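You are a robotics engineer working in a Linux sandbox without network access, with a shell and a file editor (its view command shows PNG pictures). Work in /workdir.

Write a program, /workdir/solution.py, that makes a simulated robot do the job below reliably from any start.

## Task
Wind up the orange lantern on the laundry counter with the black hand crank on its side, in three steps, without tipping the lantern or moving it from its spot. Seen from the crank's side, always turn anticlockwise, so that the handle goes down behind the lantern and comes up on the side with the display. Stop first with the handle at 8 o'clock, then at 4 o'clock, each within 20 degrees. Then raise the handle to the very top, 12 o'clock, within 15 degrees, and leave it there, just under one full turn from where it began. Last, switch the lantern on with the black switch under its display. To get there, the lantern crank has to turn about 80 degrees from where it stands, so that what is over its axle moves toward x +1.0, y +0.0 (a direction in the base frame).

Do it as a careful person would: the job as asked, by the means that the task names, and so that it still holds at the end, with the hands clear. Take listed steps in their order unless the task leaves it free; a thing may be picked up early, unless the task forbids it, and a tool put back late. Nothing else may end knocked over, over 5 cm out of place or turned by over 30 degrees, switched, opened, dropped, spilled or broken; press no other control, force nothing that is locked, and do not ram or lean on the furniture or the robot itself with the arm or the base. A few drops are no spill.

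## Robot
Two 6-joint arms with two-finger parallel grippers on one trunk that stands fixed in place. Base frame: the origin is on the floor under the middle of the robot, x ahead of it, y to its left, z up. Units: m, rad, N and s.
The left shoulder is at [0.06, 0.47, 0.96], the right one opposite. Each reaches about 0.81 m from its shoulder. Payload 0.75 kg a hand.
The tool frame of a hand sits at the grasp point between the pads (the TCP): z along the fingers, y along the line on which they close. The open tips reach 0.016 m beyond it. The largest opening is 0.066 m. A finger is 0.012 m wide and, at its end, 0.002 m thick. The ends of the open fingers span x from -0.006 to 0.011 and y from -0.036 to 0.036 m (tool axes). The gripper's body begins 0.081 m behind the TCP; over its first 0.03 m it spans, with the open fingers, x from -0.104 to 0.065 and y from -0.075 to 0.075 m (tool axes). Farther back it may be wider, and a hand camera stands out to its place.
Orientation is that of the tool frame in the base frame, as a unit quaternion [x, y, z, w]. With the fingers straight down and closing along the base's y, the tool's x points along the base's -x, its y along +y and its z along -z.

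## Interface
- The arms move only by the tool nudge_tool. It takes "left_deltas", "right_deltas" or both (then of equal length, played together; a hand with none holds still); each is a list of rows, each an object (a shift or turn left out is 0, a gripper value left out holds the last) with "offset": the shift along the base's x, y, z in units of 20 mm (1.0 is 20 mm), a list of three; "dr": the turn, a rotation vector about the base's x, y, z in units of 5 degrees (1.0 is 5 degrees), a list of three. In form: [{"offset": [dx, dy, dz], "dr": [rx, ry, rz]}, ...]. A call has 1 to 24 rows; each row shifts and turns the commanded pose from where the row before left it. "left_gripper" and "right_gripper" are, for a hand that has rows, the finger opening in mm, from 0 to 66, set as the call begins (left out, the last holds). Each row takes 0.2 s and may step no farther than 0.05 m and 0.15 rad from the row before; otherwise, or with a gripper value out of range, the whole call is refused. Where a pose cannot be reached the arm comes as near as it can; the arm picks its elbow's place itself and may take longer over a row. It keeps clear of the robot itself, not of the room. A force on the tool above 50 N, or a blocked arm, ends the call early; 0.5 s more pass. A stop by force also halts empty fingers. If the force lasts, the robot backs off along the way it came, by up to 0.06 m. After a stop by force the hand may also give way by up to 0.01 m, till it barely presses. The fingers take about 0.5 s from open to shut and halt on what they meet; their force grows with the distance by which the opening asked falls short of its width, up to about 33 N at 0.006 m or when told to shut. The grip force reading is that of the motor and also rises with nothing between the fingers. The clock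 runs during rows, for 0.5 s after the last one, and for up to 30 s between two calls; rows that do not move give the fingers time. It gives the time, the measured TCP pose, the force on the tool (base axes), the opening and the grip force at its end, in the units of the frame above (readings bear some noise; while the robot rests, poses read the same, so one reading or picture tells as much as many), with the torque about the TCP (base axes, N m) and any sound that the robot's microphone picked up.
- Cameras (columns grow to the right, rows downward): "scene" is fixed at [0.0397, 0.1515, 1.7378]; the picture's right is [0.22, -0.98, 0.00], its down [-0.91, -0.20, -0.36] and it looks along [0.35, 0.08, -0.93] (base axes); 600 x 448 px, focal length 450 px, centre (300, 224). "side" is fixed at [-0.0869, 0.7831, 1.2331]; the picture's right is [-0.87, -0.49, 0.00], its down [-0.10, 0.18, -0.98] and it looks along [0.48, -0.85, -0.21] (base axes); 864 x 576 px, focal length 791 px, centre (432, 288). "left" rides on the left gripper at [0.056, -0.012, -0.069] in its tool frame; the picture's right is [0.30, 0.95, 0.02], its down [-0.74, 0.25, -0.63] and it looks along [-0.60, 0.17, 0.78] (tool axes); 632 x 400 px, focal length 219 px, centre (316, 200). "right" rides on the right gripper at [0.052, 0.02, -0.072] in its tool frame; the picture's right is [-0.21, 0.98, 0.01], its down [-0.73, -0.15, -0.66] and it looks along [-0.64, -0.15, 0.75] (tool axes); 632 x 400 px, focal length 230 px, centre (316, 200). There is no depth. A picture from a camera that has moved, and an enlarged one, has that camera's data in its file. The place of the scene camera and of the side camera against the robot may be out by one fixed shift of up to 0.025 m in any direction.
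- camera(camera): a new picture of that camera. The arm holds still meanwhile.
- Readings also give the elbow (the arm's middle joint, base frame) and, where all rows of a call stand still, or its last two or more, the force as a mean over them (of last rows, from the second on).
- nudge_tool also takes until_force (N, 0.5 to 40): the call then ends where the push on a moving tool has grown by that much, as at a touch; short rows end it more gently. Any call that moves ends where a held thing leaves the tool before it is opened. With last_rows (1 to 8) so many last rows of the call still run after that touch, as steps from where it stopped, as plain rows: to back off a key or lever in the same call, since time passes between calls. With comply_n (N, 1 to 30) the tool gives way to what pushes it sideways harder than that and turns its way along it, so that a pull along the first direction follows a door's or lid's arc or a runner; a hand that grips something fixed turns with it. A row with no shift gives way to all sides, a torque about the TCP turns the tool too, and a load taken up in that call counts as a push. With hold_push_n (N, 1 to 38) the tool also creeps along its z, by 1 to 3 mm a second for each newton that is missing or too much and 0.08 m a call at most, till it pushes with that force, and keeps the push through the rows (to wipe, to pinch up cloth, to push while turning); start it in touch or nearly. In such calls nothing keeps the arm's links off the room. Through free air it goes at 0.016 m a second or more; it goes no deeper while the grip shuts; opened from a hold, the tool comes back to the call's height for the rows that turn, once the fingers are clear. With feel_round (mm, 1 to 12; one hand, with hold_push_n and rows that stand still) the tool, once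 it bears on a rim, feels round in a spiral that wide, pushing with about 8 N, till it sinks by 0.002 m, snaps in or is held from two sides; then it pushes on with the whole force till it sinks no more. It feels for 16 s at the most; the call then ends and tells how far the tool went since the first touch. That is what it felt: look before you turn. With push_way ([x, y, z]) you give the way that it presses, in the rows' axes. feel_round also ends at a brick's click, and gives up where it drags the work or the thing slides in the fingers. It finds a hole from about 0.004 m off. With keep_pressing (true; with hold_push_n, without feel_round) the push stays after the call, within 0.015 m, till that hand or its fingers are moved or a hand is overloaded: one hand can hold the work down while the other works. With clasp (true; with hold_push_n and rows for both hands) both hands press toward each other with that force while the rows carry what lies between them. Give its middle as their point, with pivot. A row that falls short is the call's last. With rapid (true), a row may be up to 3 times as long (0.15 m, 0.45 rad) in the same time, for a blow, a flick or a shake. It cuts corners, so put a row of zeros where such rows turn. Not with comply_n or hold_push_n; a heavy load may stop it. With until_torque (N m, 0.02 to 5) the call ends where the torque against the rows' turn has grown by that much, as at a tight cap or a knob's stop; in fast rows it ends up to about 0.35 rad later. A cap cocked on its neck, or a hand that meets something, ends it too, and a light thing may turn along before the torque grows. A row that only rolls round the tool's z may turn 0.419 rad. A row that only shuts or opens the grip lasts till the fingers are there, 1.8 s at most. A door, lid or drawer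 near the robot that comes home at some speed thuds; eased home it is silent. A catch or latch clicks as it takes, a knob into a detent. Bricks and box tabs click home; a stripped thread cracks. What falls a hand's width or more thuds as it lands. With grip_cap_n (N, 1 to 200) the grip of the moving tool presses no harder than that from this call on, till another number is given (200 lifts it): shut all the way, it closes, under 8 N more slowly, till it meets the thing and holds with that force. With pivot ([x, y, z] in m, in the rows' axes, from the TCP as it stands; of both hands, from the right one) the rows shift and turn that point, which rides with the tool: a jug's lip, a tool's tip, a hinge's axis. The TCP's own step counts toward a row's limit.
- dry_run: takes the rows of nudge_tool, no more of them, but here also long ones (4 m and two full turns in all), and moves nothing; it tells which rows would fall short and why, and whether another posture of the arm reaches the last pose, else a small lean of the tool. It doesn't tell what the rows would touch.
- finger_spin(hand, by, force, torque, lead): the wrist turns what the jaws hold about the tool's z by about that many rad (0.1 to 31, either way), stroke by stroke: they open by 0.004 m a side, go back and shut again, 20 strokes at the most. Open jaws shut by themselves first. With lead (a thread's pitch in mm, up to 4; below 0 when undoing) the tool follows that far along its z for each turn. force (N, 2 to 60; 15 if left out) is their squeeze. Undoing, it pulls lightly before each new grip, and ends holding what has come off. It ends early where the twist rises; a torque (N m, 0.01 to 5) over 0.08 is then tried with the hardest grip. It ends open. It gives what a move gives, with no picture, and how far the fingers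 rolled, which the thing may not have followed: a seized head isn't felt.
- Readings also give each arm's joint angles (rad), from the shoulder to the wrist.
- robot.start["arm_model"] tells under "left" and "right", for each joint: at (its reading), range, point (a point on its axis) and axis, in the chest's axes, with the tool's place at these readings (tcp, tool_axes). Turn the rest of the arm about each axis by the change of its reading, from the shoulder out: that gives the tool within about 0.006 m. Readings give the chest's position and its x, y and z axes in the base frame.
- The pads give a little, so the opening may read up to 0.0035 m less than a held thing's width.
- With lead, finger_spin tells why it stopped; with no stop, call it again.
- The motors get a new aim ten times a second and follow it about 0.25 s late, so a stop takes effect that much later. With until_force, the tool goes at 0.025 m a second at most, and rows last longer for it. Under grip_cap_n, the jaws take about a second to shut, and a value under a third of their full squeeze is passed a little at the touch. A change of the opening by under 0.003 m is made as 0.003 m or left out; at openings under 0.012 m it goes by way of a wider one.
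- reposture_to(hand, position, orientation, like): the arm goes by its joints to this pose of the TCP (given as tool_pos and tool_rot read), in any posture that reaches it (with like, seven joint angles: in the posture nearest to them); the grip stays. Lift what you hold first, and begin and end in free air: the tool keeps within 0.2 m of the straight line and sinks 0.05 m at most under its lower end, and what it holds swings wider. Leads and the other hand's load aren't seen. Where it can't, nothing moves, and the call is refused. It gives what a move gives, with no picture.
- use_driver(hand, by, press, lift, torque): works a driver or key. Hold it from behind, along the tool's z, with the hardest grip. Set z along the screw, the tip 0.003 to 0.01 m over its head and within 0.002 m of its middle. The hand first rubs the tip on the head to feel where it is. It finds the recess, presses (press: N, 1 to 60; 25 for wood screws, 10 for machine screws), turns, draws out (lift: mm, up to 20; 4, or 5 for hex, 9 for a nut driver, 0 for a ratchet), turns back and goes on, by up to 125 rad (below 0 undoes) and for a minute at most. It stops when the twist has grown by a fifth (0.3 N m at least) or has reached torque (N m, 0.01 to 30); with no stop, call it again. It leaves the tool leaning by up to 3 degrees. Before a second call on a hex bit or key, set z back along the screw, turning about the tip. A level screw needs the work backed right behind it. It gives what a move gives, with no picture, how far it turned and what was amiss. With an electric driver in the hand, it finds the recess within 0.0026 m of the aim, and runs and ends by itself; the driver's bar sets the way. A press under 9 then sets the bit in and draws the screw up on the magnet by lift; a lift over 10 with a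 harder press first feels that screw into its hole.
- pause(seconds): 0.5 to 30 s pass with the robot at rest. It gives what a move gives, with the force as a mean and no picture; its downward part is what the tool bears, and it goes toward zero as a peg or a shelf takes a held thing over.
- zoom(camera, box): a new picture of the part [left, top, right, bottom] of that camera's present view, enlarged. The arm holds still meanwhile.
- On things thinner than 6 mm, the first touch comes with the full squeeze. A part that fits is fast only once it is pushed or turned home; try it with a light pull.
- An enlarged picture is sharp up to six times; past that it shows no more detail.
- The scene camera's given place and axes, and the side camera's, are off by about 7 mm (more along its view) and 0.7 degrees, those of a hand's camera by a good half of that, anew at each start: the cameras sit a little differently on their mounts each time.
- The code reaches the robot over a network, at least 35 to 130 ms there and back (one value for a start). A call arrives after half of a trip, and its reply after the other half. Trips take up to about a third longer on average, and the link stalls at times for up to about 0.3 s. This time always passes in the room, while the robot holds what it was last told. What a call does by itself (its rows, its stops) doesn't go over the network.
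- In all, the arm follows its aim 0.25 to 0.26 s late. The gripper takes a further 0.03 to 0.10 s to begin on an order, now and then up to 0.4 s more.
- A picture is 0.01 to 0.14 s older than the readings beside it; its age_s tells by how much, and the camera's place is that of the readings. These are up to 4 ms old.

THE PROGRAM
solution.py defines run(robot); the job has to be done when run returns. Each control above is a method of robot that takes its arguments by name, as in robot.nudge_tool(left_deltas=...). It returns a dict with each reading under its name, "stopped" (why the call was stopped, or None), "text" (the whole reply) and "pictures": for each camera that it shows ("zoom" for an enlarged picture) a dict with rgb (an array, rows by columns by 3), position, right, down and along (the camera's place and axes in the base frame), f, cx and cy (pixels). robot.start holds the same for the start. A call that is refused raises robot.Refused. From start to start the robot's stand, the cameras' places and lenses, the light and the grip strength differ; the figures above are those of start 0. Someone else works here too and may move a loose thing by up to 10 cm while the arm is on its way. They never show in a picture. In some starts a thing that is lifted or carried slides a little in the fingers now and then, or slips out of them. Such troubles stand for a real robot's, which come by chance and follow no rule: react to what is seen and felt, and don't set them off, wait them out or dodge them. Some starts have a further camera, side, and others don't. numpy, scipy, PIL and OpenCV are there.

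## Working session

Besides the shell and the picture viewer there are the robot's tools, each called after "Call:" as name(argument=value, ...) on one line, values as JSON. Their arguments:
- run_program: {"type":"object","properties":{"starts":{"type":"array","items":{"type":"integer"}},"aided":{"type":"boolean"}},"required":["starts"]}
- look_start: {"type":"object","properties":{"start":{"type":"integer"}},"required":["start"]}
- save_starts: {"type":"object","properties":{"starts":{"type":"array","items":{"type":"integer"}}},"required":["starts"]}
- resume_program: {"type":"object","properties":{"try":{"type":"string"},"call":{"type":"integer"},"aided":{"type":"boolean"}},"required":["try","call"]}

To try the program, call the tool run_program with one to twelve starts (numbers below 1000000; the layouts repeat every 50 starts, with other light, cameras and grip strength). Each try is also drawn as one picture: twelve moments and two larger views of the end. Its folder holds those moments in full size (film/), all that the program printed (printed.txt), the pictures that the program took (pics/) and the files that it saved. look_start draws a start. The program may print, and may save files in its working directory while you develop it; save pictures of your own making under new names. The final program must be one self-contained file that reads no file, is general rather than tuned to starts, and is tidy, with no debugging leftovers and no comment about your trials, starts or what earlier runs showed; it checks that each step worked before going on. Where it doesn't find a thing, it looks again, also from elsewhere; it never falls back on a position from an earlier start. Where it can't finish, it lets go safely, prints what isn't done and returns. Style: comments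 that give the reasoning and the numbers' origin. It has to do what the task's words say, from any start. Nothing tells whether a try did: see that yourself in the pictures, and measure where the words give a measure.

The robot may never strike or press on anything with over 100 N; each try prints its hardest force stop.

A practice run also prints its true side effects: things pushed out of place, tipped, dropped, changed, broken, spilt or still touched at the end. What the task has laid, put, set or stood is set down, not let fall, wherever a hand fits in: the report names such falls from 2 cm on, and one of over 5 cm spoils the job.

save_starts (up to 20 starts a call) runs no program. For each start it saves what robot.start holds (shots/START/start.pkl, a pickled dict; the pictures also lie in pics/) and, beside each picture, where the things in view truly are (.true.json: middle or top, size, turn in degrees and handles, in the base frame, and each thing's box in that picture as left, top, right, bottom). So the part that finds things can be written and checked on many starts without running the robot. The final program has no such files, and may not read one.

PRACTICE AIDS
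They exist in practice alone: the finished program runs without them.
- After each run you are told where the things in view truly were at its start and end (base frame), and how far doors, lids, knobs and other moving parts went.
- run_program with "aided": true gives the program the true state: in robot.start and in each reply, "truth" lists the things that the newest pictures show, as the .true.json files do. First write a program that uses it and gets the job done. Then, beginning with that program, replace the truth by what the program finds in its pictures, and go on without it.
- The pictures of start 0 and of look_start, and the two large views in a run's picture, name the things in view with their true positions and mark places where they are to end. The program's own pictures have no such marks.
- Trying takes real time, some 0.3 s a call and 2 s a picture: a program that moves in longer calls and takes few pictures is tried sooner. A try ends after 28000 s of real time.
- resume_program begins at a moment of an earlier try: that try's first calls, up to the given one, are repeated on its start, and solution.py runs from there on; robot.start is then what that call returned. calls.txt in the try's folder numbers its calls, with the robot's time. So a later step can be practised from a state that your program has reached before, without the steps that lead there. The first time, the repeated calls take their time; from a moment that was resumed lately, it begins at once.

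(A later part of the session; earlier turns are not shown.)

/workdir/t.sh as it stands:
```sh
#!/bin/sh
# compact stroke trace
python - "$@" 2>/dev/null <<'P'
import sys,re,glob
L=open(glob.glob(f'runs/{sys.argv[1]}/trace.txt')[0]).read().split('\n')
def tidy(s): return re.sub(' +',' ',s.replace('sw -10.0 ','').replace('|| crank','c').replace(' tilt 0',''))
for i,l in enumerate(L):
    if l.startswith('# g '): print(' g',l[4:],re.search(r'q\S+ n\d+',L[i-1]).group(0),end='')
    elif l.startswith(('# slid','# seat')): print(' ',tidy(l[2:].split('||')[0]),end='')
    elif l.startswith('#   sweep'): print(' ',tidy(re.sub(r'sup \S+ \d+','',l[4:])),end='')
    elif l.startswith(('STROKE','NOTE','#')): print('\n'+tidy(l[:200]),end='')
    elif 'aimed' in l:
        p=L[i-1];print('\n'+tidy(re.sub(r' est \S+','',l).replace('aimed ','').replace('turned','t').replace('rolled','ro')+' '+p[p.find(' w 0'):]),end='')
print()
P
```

```bash
cd /workdir && ./t.sh $(ls runs | tail -1) | cut -c1-260
```

```text
  sweep q0.72 crank 41.0 c 40.0 d[0 0] yaw +0
# held 18.0 0.008 [ 0.7 -0.6 22.9] gap 0.058690056740134985  seat [0.6 0.4 0.8] 
STROKE 38/110:80 e10 False
 8.0 t 1.9 ro 9.3 P [7. 0. 0.] felt [ 8.1 -4.1 -1.3] r 45.8 a 76.9 w 0.0154 c 40.3 d[ 0 -1] yaw +0 g 0.1 q0.68 n330
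 9.9 t 9.9 ro 18.7 P [9.4 2.1 0.7] felt [ 6.4 -3.7 -0.2] r 47.1 a 77.4 w 0.0146 c 46.8 d[ 0 -1] yaw +0 g 0.2 q0.68 n330
 17.9 t 14.7 ro 28.5 P [9.5 3.9 0.8] felt [11.6 0.4 -2.2] r 48.8 a 77.5 w 0.0137 c 49.0 d[ 0 -1] yaw +0 g 0.1 q0.68 n329
 22.7 t 22.2 ro 37.9 P [10.7 3.7 1.9] felt [11.8 0.3 -2.6] r 48.9 a 77.9 w 0.0137 c 55.7 d[ 0 -1] yaw +0 g 0.1 q0.68 n328
 30.2 t 30.7 ro 47.6 P [10.9 3.5 3.2] felt [11.5 -0.5 0.4] r 49.1 a 77.8 w 0.0134 c 64.1 d[ 0 -1] yaw +0 g 0.0 q0.68 n328  slid [-0. 0.]  sweep q0.71 crank 64.6 c 64.3 d[ 0 -1] yaw +0  seat [0.5 0.2 0.5] 
STROKE 38/86:55 e10 True
 8.0 t 4.1 ro 9.8 P [10.9 0. 0. ] felt [12. -0.6 -2.3] r 47.5 a 75.9 w 0.0146 c 66.9 d[ 0 -1] yaw +0 g 0.1 q0.68 n329
 12.1 t 11.6 ro 19.4 P [12.5 0.3 1.1] felt [11.3 -1.8 -0.8] r 48.2 a 76.1 w 0.0143 c 74.2 d[ 0 -1] yaw +0 g 0.0 q0.69 n329
 19.6 t 18.4 ro 29.1 P [12.7 1.2 1.6] felt [11.7 -1.9 0.3] r 48.9 a 76.1 w 0.014 c 79.5 d[ 0 -1] yaw +0 g 0.0 q0.68 n329
 26.4 t 25.7 ro 38.8 P [13.1 2.1 1.4] felt [10.6 -3. 2. ] r 49.4 a 76.4 w 0.0137 c 85.6 d[ 0 -1] yaw +0 g 0.2 q0.69 n329
 33.7 t 32.9 ro 48.7 P [13.4 3.6 0.4] felt [11.6 1.4 -1.2] r 49.4 a 77.0 w 0.0134 c 92.1 d[0 0] yaw +0 g 0.2 q0.69 n329
 40.9 t 41.0 ro 58.2 P [13.7 2.9 1. ] felt [10. -1.5 -0.1] r 49.6 a 76.8 w 0.0134 c 100.3 d[0 0] yaw +0 g 0.3 q0.70 n328
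 49.0 t 50.0 ro 67.7 P [13.7 3.7 1.1] felt [ 9.2 -1.7 0.5] r 49.3 a 76.9 w 0.0134 c 109.2 d[0 0] yaw +0 g 0.5 q0.71 n329
 55.2 t 56.3 ro 74.5 P [13.3 4.6 0.8] felt [ 9. -1.3 -3.5] r 49.0 a 77.7 w 0.0134 c 115.2 d[-1 0] yaw +0 g 0.8 q0.71 n330  slid [-1.4 0.2]  sweep q0.75 crank 115.6 c 115.3 d[-1 0] yaw +0  seat [0. 0.3 0.4] 
# stop 115.57413180063651 c 115.3 d[-1 0] yaw +0
STROKE 34/50:41 e10 True
 8.0 t 5.2 ro 9.5 P [9.9 0. 0. ] felt [ 9.8 -2.3 1.5] r 45.6 a 76.1 w 0.016 c 119.7 d[-1 0] yaw +0 g 0.0 q0.69 n329
 13.2 t 13.0 ro 19.0 P [11.1 1.2 -0.7] felt [ 9.6 -1. 1.1] r 45.8 a 76.4 w 0.016 c 127.5 d[-2 0] yaw +0 g 0.3 q0.69 n328
 21.0 t 19.4 ro 28.8 P [11.1 1.7 -1.3] felt [11.5 -0.9 0.3] r 46.3 a 76.9 w 0.0154 c 132.4 d[-2 0] yaw +1 g 0.4 q0.68 n328
 27.4 t 28.6 ro 38.7 P [11.8 2.1 -1.4] felt [ 9.8 1.5 -1.6] r 46.3 a 76.9 w 0.0151 c 140.0 d[-2 -1] yaw +1 g 0.9 q0.68 n330
 36.6 t 38.7 ro 48.9 P [11.3 1.4 -0.6] felt [9. 2.3 0.4] r 44.7 a 77.0 w 0.0143 c 142.0 d[-3 -3] yaw +4 g 3.6 q0.68 n351  slid [-2.9 -3.1]  sweep q0.72 crank 142.5 c 142.1 d[-3 -3] yaw +4  seat [0.7 2.9 0.2] 
# held 18.0 -0.012 [ 0.8 4.6 24.8] gap 0.050608177884134006  seat [-0.8 0.2 -5.1] 
STROKE 34/54:49 e6 True
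 8.0 t 5.7 ro 10.2 P [9.1 0. 0. ] felt [ 9.1 1.9 -0.9] r 47.0 a 77.3 w 0.0157 c 147.5 d[-3 -3] yaw +5 g 0.3 q0.68 n269
 13.7 t 13.5 ro 20.1 P [10.1 -1. 0.5] felt [9.3 1.7 1.5] r 47.3 a 77.2 w 0.0157 c 155.4 d[-3 -3] yaw +5 g 0.3 q0.68 n269
 21.5 t 22.8 ro 30.3 P [10.1 -1.8 -0.3] felt [7.4 1. 2.6] r 47.4 a 77.0 w 0.0157 c 164.7 d[-3 -3] yaw +5 g 0.3 q0.68 n269
 30.8 t 31.5 ro 40.1 P [ 9.6 -2.3 -1.6] felt [ 6.5 -0.7 1.1] r 47.8 a 77.0 w 0.0157 c 173.4 d[-3 -3] yaw +5 g 0.2 q0.68 n269
 39.5 t 38.0 ro 50.1 P [ 9.4 -2. -2.1] felt [ 5.8 0.3 -0.8] r 48.8 a 76.7 w 0.0154 c 179.1 d[-3 -3] yaw +5 g 0.5 q0.68 n269
 46.0 t 45.9 ro 60.2 P [10. -2.1 -1.7] felt [ 7.8 -3.4 -2.1] r 49.1 a 77.1 w 0.0151 c 186.8 d[-3 -3] yaw +5 g 0.3 q0.67 n269  slid [-3. -3.3]  sweep q0.69 crank 186.7 c 186.8 d[-3 -3] yaw +4  seat [-1. 0.4 -5.4] 
# held 18.0 -0.012 [ 3.2 7.4 23.4] gap 0.04936869225733534  seat [ 0.3 0.8 -5.3] 
STROKE 34/50:53 e1 True
 8.0 t 7.8 ro 9.4 P [8.5 0. 0. ] felt [ 7.2 -1.4 -0.3] r 45.6 a 75.5 w 0.0162 c 194.0 d[-2 -4] yaw +5 g 0.5 q0.68 n271
 15.8 t 16.2 ro 18.8 P [8.6 0.7 0.1] felt [ 7.1 -0.2 0.2] r 45.8 a 75.5 w 0.0162 c 202.4 d[-2 -4] yaw +5 g 0.5 q0.68 n273
 24.2 t 24.6 ro 28.2 P [8.4 0.8 0. ] felt [ 7.2 -2.2 2.4] r 46.0 a 75.3 w 0.0162 c 211.0 d[-2 -4] yaw +5 g 0.6 q0.67 n272
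 32.6 t 32.9 ro 37.8 P [ 8.3 1.9 -1.2] felt [10.9 -2.2 0.1] r 46.1 a 75.5 w 0.0162 c 219.7 d[-2 -4] yaw +5 g 0.4 q0.68 n272
 40.9 t 38.3 ro 47.5 P [ 8.1 3. -1.2] felt [ 8.7 -1.6 1.4] r 46.6 a 75.3 w 0.0157 c 225.3 d[-2 -4] yaw +5 g 0.6 q0.68 n272
 46.3 t 45.9 ro 57.5 P [ 9.2 3.8 -1.9] felt [ 8.5 -2.8 0.2] r 47.5 a 75.0 w 0.0157 c 233.2 d[-2 -4] yaw +5 g 0.8 q0.69 n272  slid [-2.9 -4. ]  sweep q0.71 crank 232.6 c 233.3 d[-2 -4] yaw +5  seat [ 0.7 1. -5.4] 
# held 18.0 -0.012 [-3.5 -6.2 17. ] gap 0.04987163827793931  seat [ 0.3 0.4 -5.1] 
STROKE 42/66:7 e10 True
 7.3 t 3.3 ro 7.8 P [8.2 0. 0. ] felt [ 9.8 -0.3 1.2] r 45.6 a 75.0 w 0.0154 c 236.8 d[-1 -4] yaw +6 g 0.7 q0.68 n268
 7.3 t 4.4 ro 12.5 P [ 9.8 0.1 -0.6] felt [ 9.6 -2.2 3.4] r 45.9 a 74.3 w 0.0151 c 238.0 d[-1 -5] yaw +7 g 1.3 q0.66 n271
 7.3 t 6.9 ro 16.1 P [11. 1.2 -2.3] felt [11.3 -1.1 0.8] r 46.7 a 73.4 w 0.0148 c 240.1 d[-1 -5] yaw +7 g 1.7 q0.67 n272  slid [-1.4 -5. ]  sweep q0.70 crank 240.2 c 240.2 d[-1 -5] yaw +7  seat [ 1. 0.2 -5.2] 
# stop 240.2436775317126 c 240.2 d[-1 -5] yaw +7
# held 18.0 0.008 [-1.3 -1.9 20.3] gap 0.057272221263921674  seat [0.6 1.1 0.3] 
STROKE 26/26:39 e8 True
 8.0 t 4.9 ro 9.5 P [9.1 0. 0. ] felt [ 8.6 -3.7 4.3] r 46.2 a 74.5 w 0.0168 c 242.8 d[-1 -6] yaw +8 g 0.9 q0.63 n339
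 12.9 t 13.1 ro 18.9 P [10.3 1.9 -2.1] felt [10.7 -2.3 5.4] r 46.5 a 74.4 w 0.0168 c 251.3 d[-1 -6] yaw +8 g 0.9 q0.63 n339
 21.1 t 21.7 ro 28.6 P [10.2 3. -4.8] felt [10.5 -2.3 3.7] r 46.6 a 74.1 w 0.0168 c 259.4 d[-1 -6] yaw +8 g 1.2 q0.64 n342
 29.7 t 30.4 ro 38.4 P [10. 4.1 -6. ] felt [11.2 -1.2 1.8] r 47.4 a 73.4 w 0.0168 c 268.4 d[ 0 -7] yaw +9 g 1.7 q0.63 n343
 38.4 t 39.4 ro 48.3 P [ 9.7 4.8 -6. ] felt [11.5 -1.4 4.9] r 47.5 a 73.3 w 0.0168 c 278.3 d[ 0 -7] yaw +9 g 1.8 q0.64 n342  slid [-1. -6.6]  sweep q0.69 crank 279.0 c 278.4 d[-1 -7] yaw +9  seat [0.7 1.6 0.6] 
STROKE 26/102:39 e7 True
 8.0 t 0.3 ro 8.7 P [8.1 0. 0. ] felt [12.2 0.7 -0. ] r 44.8 a 75.9 w 0.0168 c 278.2 d[ 0 -7] yaw +9 g 0.7 q0.63 n340
 8.3 t 7.5 ro 17.7 P [11.2 -0.3 0. ] felt [12.1 -0.1 -1. ] r 44.6 a 75.9 w 0.0168 c 285.7 d[ 0 -7] yaw +9 g 0.7 q0.63 n340
 15.5 t 14.9 ro 26.8 P [11.5 -0.3 0.5] felt [13.2 -0.7 -0.4] r 44.8 a 75.5 w 0.0168 c 293.4 d[ 0 -7] yaw +9 g 0.8 q0.62 n340
 22.9 t 23.3 ro 35.8 P [11.8 0.1 0.7] felt [13. -0.1 -0.6] r 44.6 a 75.4 w 0.0168 c 301.8 d[ 0 -7] yaw +9 g 1.0 q0.62 n340
 31.3 t 31.5 ro 44.5 P [11.6 0.1 1. ] felt [12.4 -0.2 2.1] r 44.7 a 75.4 w 0.0168 c 310.1 d[ 0 -7] yaw +9 g 0.9 q0.62 n340
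 39.0 t 39.8 ro 53.0 P [11.5 0.2 -0.1] felt [12.6 0.2 -0. ] r 44.7 a 75.3 w 0.0168 c 318.2 d[ 0 -7] yaw +9 g 1.0 q0.63 n339  slid [-0.1 -7.2]  sweep q0.72 crank 318.4 c 318.3 d[ 0 -7] yaw +9  seat [1.4 1.6 0.3] 
STROKE 30/114:39 e7 True
 8.0 t 7.5 ro 8.5 P [9.1 0. 0. ] felt [11. 2.6 -0.6] r 39.3 a 76.6 w 0.0165 c 318.6 d[ 3 -8] yaw +5 g 2.4 q0.65 n333
 15.5 t 16.2 ro 17.0 P [ 9.3 -1.3 0.3] felt [11.1 0.7 0.1] r 39.0 a 76.4 w 0.0162 c 324.5 d[ 3 -7] yaw +4 g 2.9 q0.66 n332
 24.2 t 29.1 ro 25.0 P [ 9. -1.7 0.3] felt [ 9.6 1.7 -0.9] r 36.0 a 76.8 w 0.0154 c 324.6 d[ 5 -7] yaw -1 g 4.4 q0.68 n324  slid [ 4.3 -5.9]  sweep q0.69 crank 325.1 c 324.6 d[ 5 -7] yaw -1  seat [ 0.9 -1.7 0.8] 
STROKE 38/110:32 e7 True
 8.0 t 8.1 ro 8.5 P [9. 0. 0.] felt [ 7.6 -1.6 0.7] r 40.1 a 75.6 w 0.016 c 324.7 d[ 7 -7] yaw -4 g 2.4 q0.66 n321
 16.1 t 16.3 ro 16.6 P [ 9. 0.8 -0.3] felt [7.8 0.4 0.2] r 37.8 a 75.6 w 0.0154 c 324.7 d[ 8 -7] yaw -9 g 3.4 q0.67 n321  slid [ 7.7 -6.4]  sweep q0.68 crank 325.6 c 324.8 d[ 8 -7] yaw -9  seat [ 0.2 -3.6 0.9] 
STROKE 42/106:31 e8 True
 8.0 t 9.4 ro 8.1 P [9. 0. 0.] felt [ 8.8 1.3 -0.4] r 40.7 a 74.7 w 0.0154 c 324.7 d[10 -8] yaw -12 g 1.3 q0.69 n323
 17.4 t 17.3 ro 15.7 P [ 8.4 -0.7 0.2] felt [7.4 1.9 0.4] r 38.3 a 74.9 w 0.0146 c 324.8 d[11 -8] yaw -15 g 1.9 q0.69 n319  slid [ 9.6 -6.4]  sweep q0.61 crank 325.5 c 324.8 d[11 -8] yaw -15  seat [ 0.1 -4.4 1. ] 
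STROKE 46/106:31 e8 True
 8.0 t 8.8 ro 8.0 P [8.4 0. 0. ] felt [ 6.6 -3.2 0.5] r 39.9 a 76.7 w 0.0148 c 324.9 d[11 -8] yaw -19 g 0.1 q0.68 n317
 16.8 t 13.5 ro 15.9 P [ 8.1 1.6 -0.3] felt [5. 0.2 0.3] r 38.5 a 76.4 w 0.0146 c 324.9 d[12 -8] yaw -20 g 0.5 q0.68 n314
 21.5 t 16.6 ro 23.7 P [ 9.4 1.5 -0.4] felt [ 8.5 -1. -0.5] r 37.4 a 76.3 w 0.0146 c 325.0 d[12 -8] yaw -21 g 0.9 q0.67 n313  slid [10.6 -6.5]  sweep q0.64 crank 325.3 c 325.0 d[12 -8] yaw -21  seat [-0.3 -6. 1.1] 
# held 18.0 0.008 [-5.9 -8.2 18.2] gap 0.05843945228409572  seat [0.7 0.6 0.8] 
STROKE 46/102:32 e9 True
 8.0 t 10.0 ro 8.2 P [9.4 0. 0. ] felt [ 4.5 -1.3 0.1] r 39.7 a 76.4 w 0.0146 c 325.1 d[12 -9] yaw -25 g 0.3 q0.66 n339
 18.0 t 13.7 ro 16.3 P [ 8.6 0.7 -0.1] felt [ 7.6 -0.6 0. ] r 38.0 a 75.9 w 0.0143 c 325.1 d[12 -9] yaw -27 g 1.0 q0.66 n338  slid [11.6 -6.8]  sweep q0.65 crank 325.5 c 325.2 d[12 -9] yaw -27  seat [1.1 0.4 0.6] 
STROKE 50/102:31 e9 True
 8.0 t 7.8 ro 7.7 P [8.6 0. 0. ] felt [7.2 1.7 0.2] r 41.0 a 75.9 w 0.0143 c 325.2 d[12 -9] yaw -29 g 0.2 q0.66 n332
 15.8 t 11.1 ro 15.7 P [ 8.7 -0.9 -0.1] felt [ 9.6 2. -0. ] r 39.1 a 75.6 w 0.0143 c 325.2 d[13 -9] yaw -30 g 0.6 q0.67 n332
 19.1 t 13.9 ro 24.1 P [10.6 -1.9 -0.1] felt [10.1 2.4 -1.6] r 37.4 a 75.7 w 0.0143 c 325.3 d[13 -9] yaw -31 g 1.3 q0.67 n332  slid [12.7 -6.3]  sweep q0.68 crank 325.7 c 325.4 d[13 -9] yaw -31  seat [ 1.6 -0.4 0.8] 
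STROKE 54/102:31 e10 True
 8.0 t 8.4 ro 8.1 P [10.6 0. 0. ] felt [9.6 2.3 0.5] r 41.0 a 77.1 w 0.0143 c 325.4 d[13 -8] yaw -33 g 0.4 q0.69 n333
 16.4 t 13.8 ro 16.4 P [10.4 -1.2 -0.2] felt [10.6 2.4 -0.7] r 38.8 a 77.0 w 0.014 c 325.5 d[14 -8] yaw -34 g 0.9 q0.68 n333  slid [13.7 -6.4]  sweep q0.69 crank 325.9 c 325.5 d[14 -9] yaw -34  seat [ 1.4 -1.2 0.7] 
STROKE 54/102:31 e10 True
 8.0 t 8.6 ro 8.2 P [10.4 0. 0. ] felt [8.2 3.1 0.1] r 40.3 a 77.7 w 0.0143 c 325.5 d[14 -8] yaw -37 g 0.9 q0.65 n331
 16.6 t 16.2 ro 16.5 P [10.2 -1.5 -0.1] felt [ 8.4 2.2 -1. ] r 37.8 a 78.5 w 0.0143 c 325.6 d[15 -7] yaw -40 g 1.8 q0.68 n326  slid [15. -5.3]  sweep q0.66 crank 326.3 c 325.6 d[15 -7] yaw -40  seat [ 0.6 -2.6 1. ] 
STROKE 58/102:31 e11 True
 8.0 t 9.9 ro 8.1 P [10.2 0. 0. ] felt [ 7.5 2.7 -0.2] r 40.3 a 78.5 w 0.0143 c 325.6 d[15 -7] yaw -44 g 0.6 q0.68 n324
 17.9 t 17.5 ro 16.8 P [ 9.4 -1.3 0.1] felt [ 9.2 2.3 -2.9] r 38.0 a 78.7 w 0.0143 c 325.7 d[16 -7] yaw -47 g 1.0 q0.67 n324  slid [16. -5.]  sweep q0.65 crank 326.6 c 325.7 d[16 -7] yaw -47  seat [ 0.5 -2.7 1. ] 
STROKE 62/102:30 e12 True
 8.0 t 7.6 ro 8.3 P [9.4 0. 0. ] felt [8.8 3.4 0.8] r 40.8 a 76.8 w 0.0143 c 325.7 d[17 -8] yaw -51 g 0.6 q0.65 n324
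 15.6 t 13.0 ro 16.8 P [ 9.6 -1.7 -0.4] felt [ 8.9 1.8 -0.4] r 38.8 a 77.7 w 0.0143 c 325.8 d[17 -7] yaw -53 g 0.9 q0.65 n321  slid [16.8 -5.3]  sweep q0.67 crank 326.7 c 325.8 d[17 -7] yaw -53  seat [ 0.7 -2.6 0.9] 
# TROUBLE the crank doesn't turn  sweep q0.69 crank 325.5 c 325.8 d[17 -7] yaw -53
# held 18.0 0.008 [ 6.5 11.7 28.8] gap 0.058171366036966536  seat [0.9 0.5 0.7] 
STROKE 42/106:31 e11 False
 8.0 t 8.4 ro 9.1 P [9.6 0. 0. ] felt [4. 2.2 0.5] r 41.1 a 76.3 w 0.0137 c 325.9 d[19 -8] yaw -54 g 1.7 q0.66 n335
 16.4 t 14.3 ro 18.6 P [ 9.5 -1.1 -0.2] felt [7.5 2.3 0.7] r 38.5 a 76.7 w 0.0134 c 325.9 d[20 -8] yaw -56 g 3.1 q0.67 n333  slid [19.9 -5.8]  sweep q0.69 crank 326.1 c 326.0 d[20 -8] yaw -56  seat [ 0.5 -0.9 0.8] 
STROKE 46/90:31 e9 True
 8.0 t 6.1 ro 8.5 P [9.5 0. 0. ] felt [ 9.2 1.6 -1.3] r 40.7 a 77.5 w 0.0146 c 325.9 d[20 -7] yaw -57 g 0.4 q0.67 n327
 14.1 t 9.9 ro 16.9 P [10.2 -0.8 0.7] felt [9.5 0.6 0.4] r 38.4 a 77.9 w 0.0143 c 326.0 d[21 -7] yaw -58 g 1.2 q0.68 n321  slid [20.9 -5.5]  sweep q0.70 crank 326.2 c 326.1 d[21 -7] yaw -58  seat [ 0. -1.5 0.9] 
STROKE 46/90:31 e9 True
 8.0 t 5.9 ro 8.2 P [10.2 0. 0. ] felt [ 8.3 0.1 -0.4] r 40.5 a 76.4 w 0.0146 c 326.1 d[21 -7] yaw -59 g 0.6 q0.69 n321
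 13.9 t 10.9 ro 16.7 P [11. -0. 0.2] felt [ 8.6 1.5 -0.8] r 38.0 a 76.9 w 0.0143 c 326.2 d[22 -8] yaw -60 g 1.8 q0.67 n314  slid [22.4 -5.4]  sweep q0.69 crank 326.4 c 326.2 d[22 -8] yaw -60  seat [-0.5 -2. 0.9] 
STROKE 50/94:31 e9 True
 8.0 t 6.7 ro 7.7 P [11. 0. 0.] felt [7.5 1.4 0.8] r 41.8 a 76.9 w 0.0154 c 326.2 d[22 -8] yaw -64 g 0.6 q0.65 n323
 14.7 t 12.5 ro 16.2 P [11.6 -0.7 -0.4] felt [8.7 2.7 0.9] r 39.4 a 77.2 w 0.0148 c 326.3 d[22 -8] yaw -65 g 0.5 q0.64 n314  slid [22. -5.7]  sweep q0.68 crank 326.6 c 326.3 d[22 -8] yaw -65  seat [-1. -1.3 0.9] 
STROKE 54/94:30 e9 True
 8.0 t 7.7 ro 8.3 P [11.6 0. 0. ] felt [10. 3. 0.8] r 41.0 a 76.0 w 0.0143 c 326.3 d[22 -7] yaw -67 g 0.1 q0.64 n318
 15.7 t 13.0 ro 16.6 P [11.7 -1.5 -0.4] felt [ 7.9 2. -1.6] r 38.6 a 77.1 w 0.0143 c 326.4 d[23 -7] yaw -69 g 0.7 q0.65 n312  slid [22.7 -5.5]  sweep q0.68 crank 326.8 c 326.4 d[23 -7] yaw -69  seat [-1.7 -1.9 0.9] 
STROKE 58/94:30 e8 True
 8.0 t 7.1 ro 8.0 P [11.7 0. 0. ] felt [8.4 2.9 0.6] r 40.9 a 77.9 w 0.0146 c 326.4 d[23 -7] yaw -72 g 0.5 q0.67 n309
 15.1 t 13.5 ro 16.0 P [12.1 -1.4 -0.3] felt [10.4 1.6 -1.6] r 38.3 a 78.8 w 0.0143 c 326.5 d[24 -7] yaw -74 g 1.8 q0.67 n303  slid [24.1 -5.1]  sweep q0.63 crank 327.0 c 326.6 d[24 -7] yaw -74  seat [-2. -2.6 0.9] 
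STROKE 66/98:30 e9 True
 8.0 t 7.7 ro 8.2 P [12.1 0. 0. ] felt [ 8. 2.6 -2.3] r 41.4 a 78.4 w 0.0146 c 326.6 d[25 -7] yaw -77 g 0.7 q0.66 n306
 15.7 t 14.5 ro 16.6 P [12.2 -1.3 1.1] felt [ 8.4 1.8 -0.9] r 39.1 a 79.2 w 0.0146 c 326.7 d[26 -7] yaw -79 g 1.5 q0.65 n299  slid [25.4 -4.9]  sweep q0.64 crank 327.9 c 326.7 d[26 -7] yaw -79  seat [-2.5 -4.1 1.3] 
STROKE 70/98:29 e8 True
 8.0 t 7.1 ro 8.0 P [12.2 0. 0. ] felt [ 7.7 3. -1.3] r 41.1 a 79.9 w 0.0146 c 326.7 d[26 -5] yaw -83 g 1.5 q0.67 n295
 15.1 t 14.7 ro 16.3 P [12.6 -1.5 0.6] felt [ 9.5 1.4 -1.8] r 39.0 a 81.8 w 0.0146 c 326.8 d[28 -5] yaw -86 g 2.9 q0.69 n285  slid [27.3 -2.8]  sweep q0.64 crank 328.1 c 326.9 d[28 -5] yaw -86  seat [-4.5 -5.5 1.2] 
# held 18.0 0.008 [ 9.6 15.9 29.2] gap 0.0606003716042849  seat [0.4 1.1 1. ] 
STROKE 78/98:29 e8 True
 8.0 t 7.4 ro 7.8 P [12.6 0. 0. ] felt [8.5 3.3 0.5] r 40.6 a 77.4 w 0.014 c 326.9 d[26 -5] yaw -90 g 1.2 q0.66 n337
 15.4 t 13.3 ro 16.1 P [12.8 -1.7 -0.2] felt [ 9.1 1.4 -0.8] r 38.5 a 77.0 w 0.0137 c 326.9 d[26 -6] yaw -92 g 2.2 q0.68 n338  slid [25.4 -4.3]  sweep q0.64 crank 328.4 c 327.0 d[26 -6] yaw -92  seat [0.9 3.3 0.1] 
STROKE 78/98:29 e4 True
 8.0 t 7.4 ro 7.9 P [12.8 0. 0. ] felt [ 9.4 3. -0.8] r 40.9 a 75.7 w 0.0143 c 327.0 d[24 -7] yaw -97 g 2.2 q0.65 n360
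 15.4 t 12.9 ro 16.3 P [13.1 -1.5 0.4] felt [ 7.7 1.5 -0.1] r 39.1 a 75.5 w 0.014 c 327.1 d[23 -7] yaw -99 g 2.9 q0.35 n378
 20.9 t 19.4 ro 24.9 P [14. -2.3 0.4] felt [ 8.7 0.3 -1.4] r 37.1 a 75.7 w 0.0146 c 327.2 d[23 -8] yaw -101 g 3.2 q0.61 n380  slid [22.6 -5.8]  sweep q0.67 crank 329.2 c 327.2 d[23 -8] yaw -101  seat [ 2.3 6.2 -0.6] 
# held 18.0 0.008 [ 6.4 8.6 25.1] gap 0.060977618709563294  seat [0.4 0.3 1.3] 
STROKE 30/118:28 e6 True
 8.0 t 11.7 ro 9.1 P [14. 0. 0.] felt [ 3.4 3.2 -1.9] r 40.5 a 73.2 w 0.0154 c 327.6 d[16 -9] yaw -107 g 5.9 q0.68 n360  slid [23.4 -6.7]  sweep q0.66 crank 329.8 c 327.6 d[15 -9] yaw -108  seat [ 1.4 5.4 -0.1] 
# held 18.0 -0.012 [ -6.4 -10.9 17.2] gap 0.05154855286300554  seat [-0.9 -0.7 -5.6] 
STROKE 34/114:27 e7 True
 8.0 t 8.4 ro 9.0 P [14. 0. 0.] felt [ 4.6 5.9 -5.8] r 43.0 a 80.9 w 0.0137 c 327.5 d[12 6] yaw -114 g 5.4 q0.52 n250  slid [ 24.7 -16.2]  sweep q0.67 crank 329.6 c 327.5 d[15 9] yaw -115
# LOOK AGAIN  sweep q0.70 crank 327.6 c 327.5 d[15 9] yaw -115  seat [-10.1 -12.1 -9.8] 
# TROUBLE the holding hand is off the cap  sweep q0.68 crank 327.2 c 327.5 d[14 21] yaw -128
# held 14.999999999999998 0.008 [ 2.8 9.8 26. ] gap 0.06247464894254045  seat [0.9 1.1 0.6] 
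STROKE 58/114:30 e5 False
 8.0 t 10.3 ro 9.0 P [14. 0. 0.] felt [ 2.6 0.1 -5.9] r 41.6 a 75.9 w 0.014 c 327.5 d[14 18] yaw -132 g 3.0 q0.54 n388  slid [ 25. -19.1]  sweep q0.64 crank 327.8 c 327.6 d[14 18] yaw -132  seat [ 2.3 2.9 -0.3] 
# held 14.999999999999998 -0.012 [ 4.7 8.9 24.4] gap 0.05512437558687045  seat [-0.5 0.5 -5.4] 
STROKE 66/114:29 e1 True
 8.0 t 12.6 ro 8.1 P [14. 0. 0.] felt [ 5.2 5.1 -3.7] r 40.6 a 75.9 w 0.0137 c 327.6 d[ 9 24] yaw +217 g 7.6 q0.63 n280  slid [ 20.1 -13.2]  sweep q0.37 crank 342.4 c 327.6 d[ 9 24] yaw +217  seat [-0.2 3.6 -5.7] 
# held 14.999999999999998 -0.012 [ 3. 8.7 28.1] gap 0.05639462700662005  seat [ 0.3 0.6 -4.9] 
STROKE 66/106:15 e11 True
 8.0 t 15.8 ro 7.9 P [14. 0. 0.] felt [ 5. 3.2 -3.1] r 39.6 a 72.8 w 0.0126 c 327.6 d[ 6 35] yaw +202 g 10.7 q0.64 n253  slid [16.6 -3.1]  sweep q0.31 crank 372.0 c 327.6 d[ 6 35] yaw +201  seat [-6.4 -5. -6.2] 
# stop 372.0316967407962 c 327.6 d[ 6 35] yaw +201
# press left [30. 20. 0.]
# pressed 27 [-48.8 5.1 62.2] c 327.6 d[ 6 34] yaw +202
NOTE None {'heard': 'click'}
# pressed 3 [-55.1 -0.5 49.7] c 327.6 sw 10.0 d[ 5 26] yaw +209  sweep q0.62 crank 369.6 c 327.6 sw 10.0 d[ 5 26] yaw +209
```

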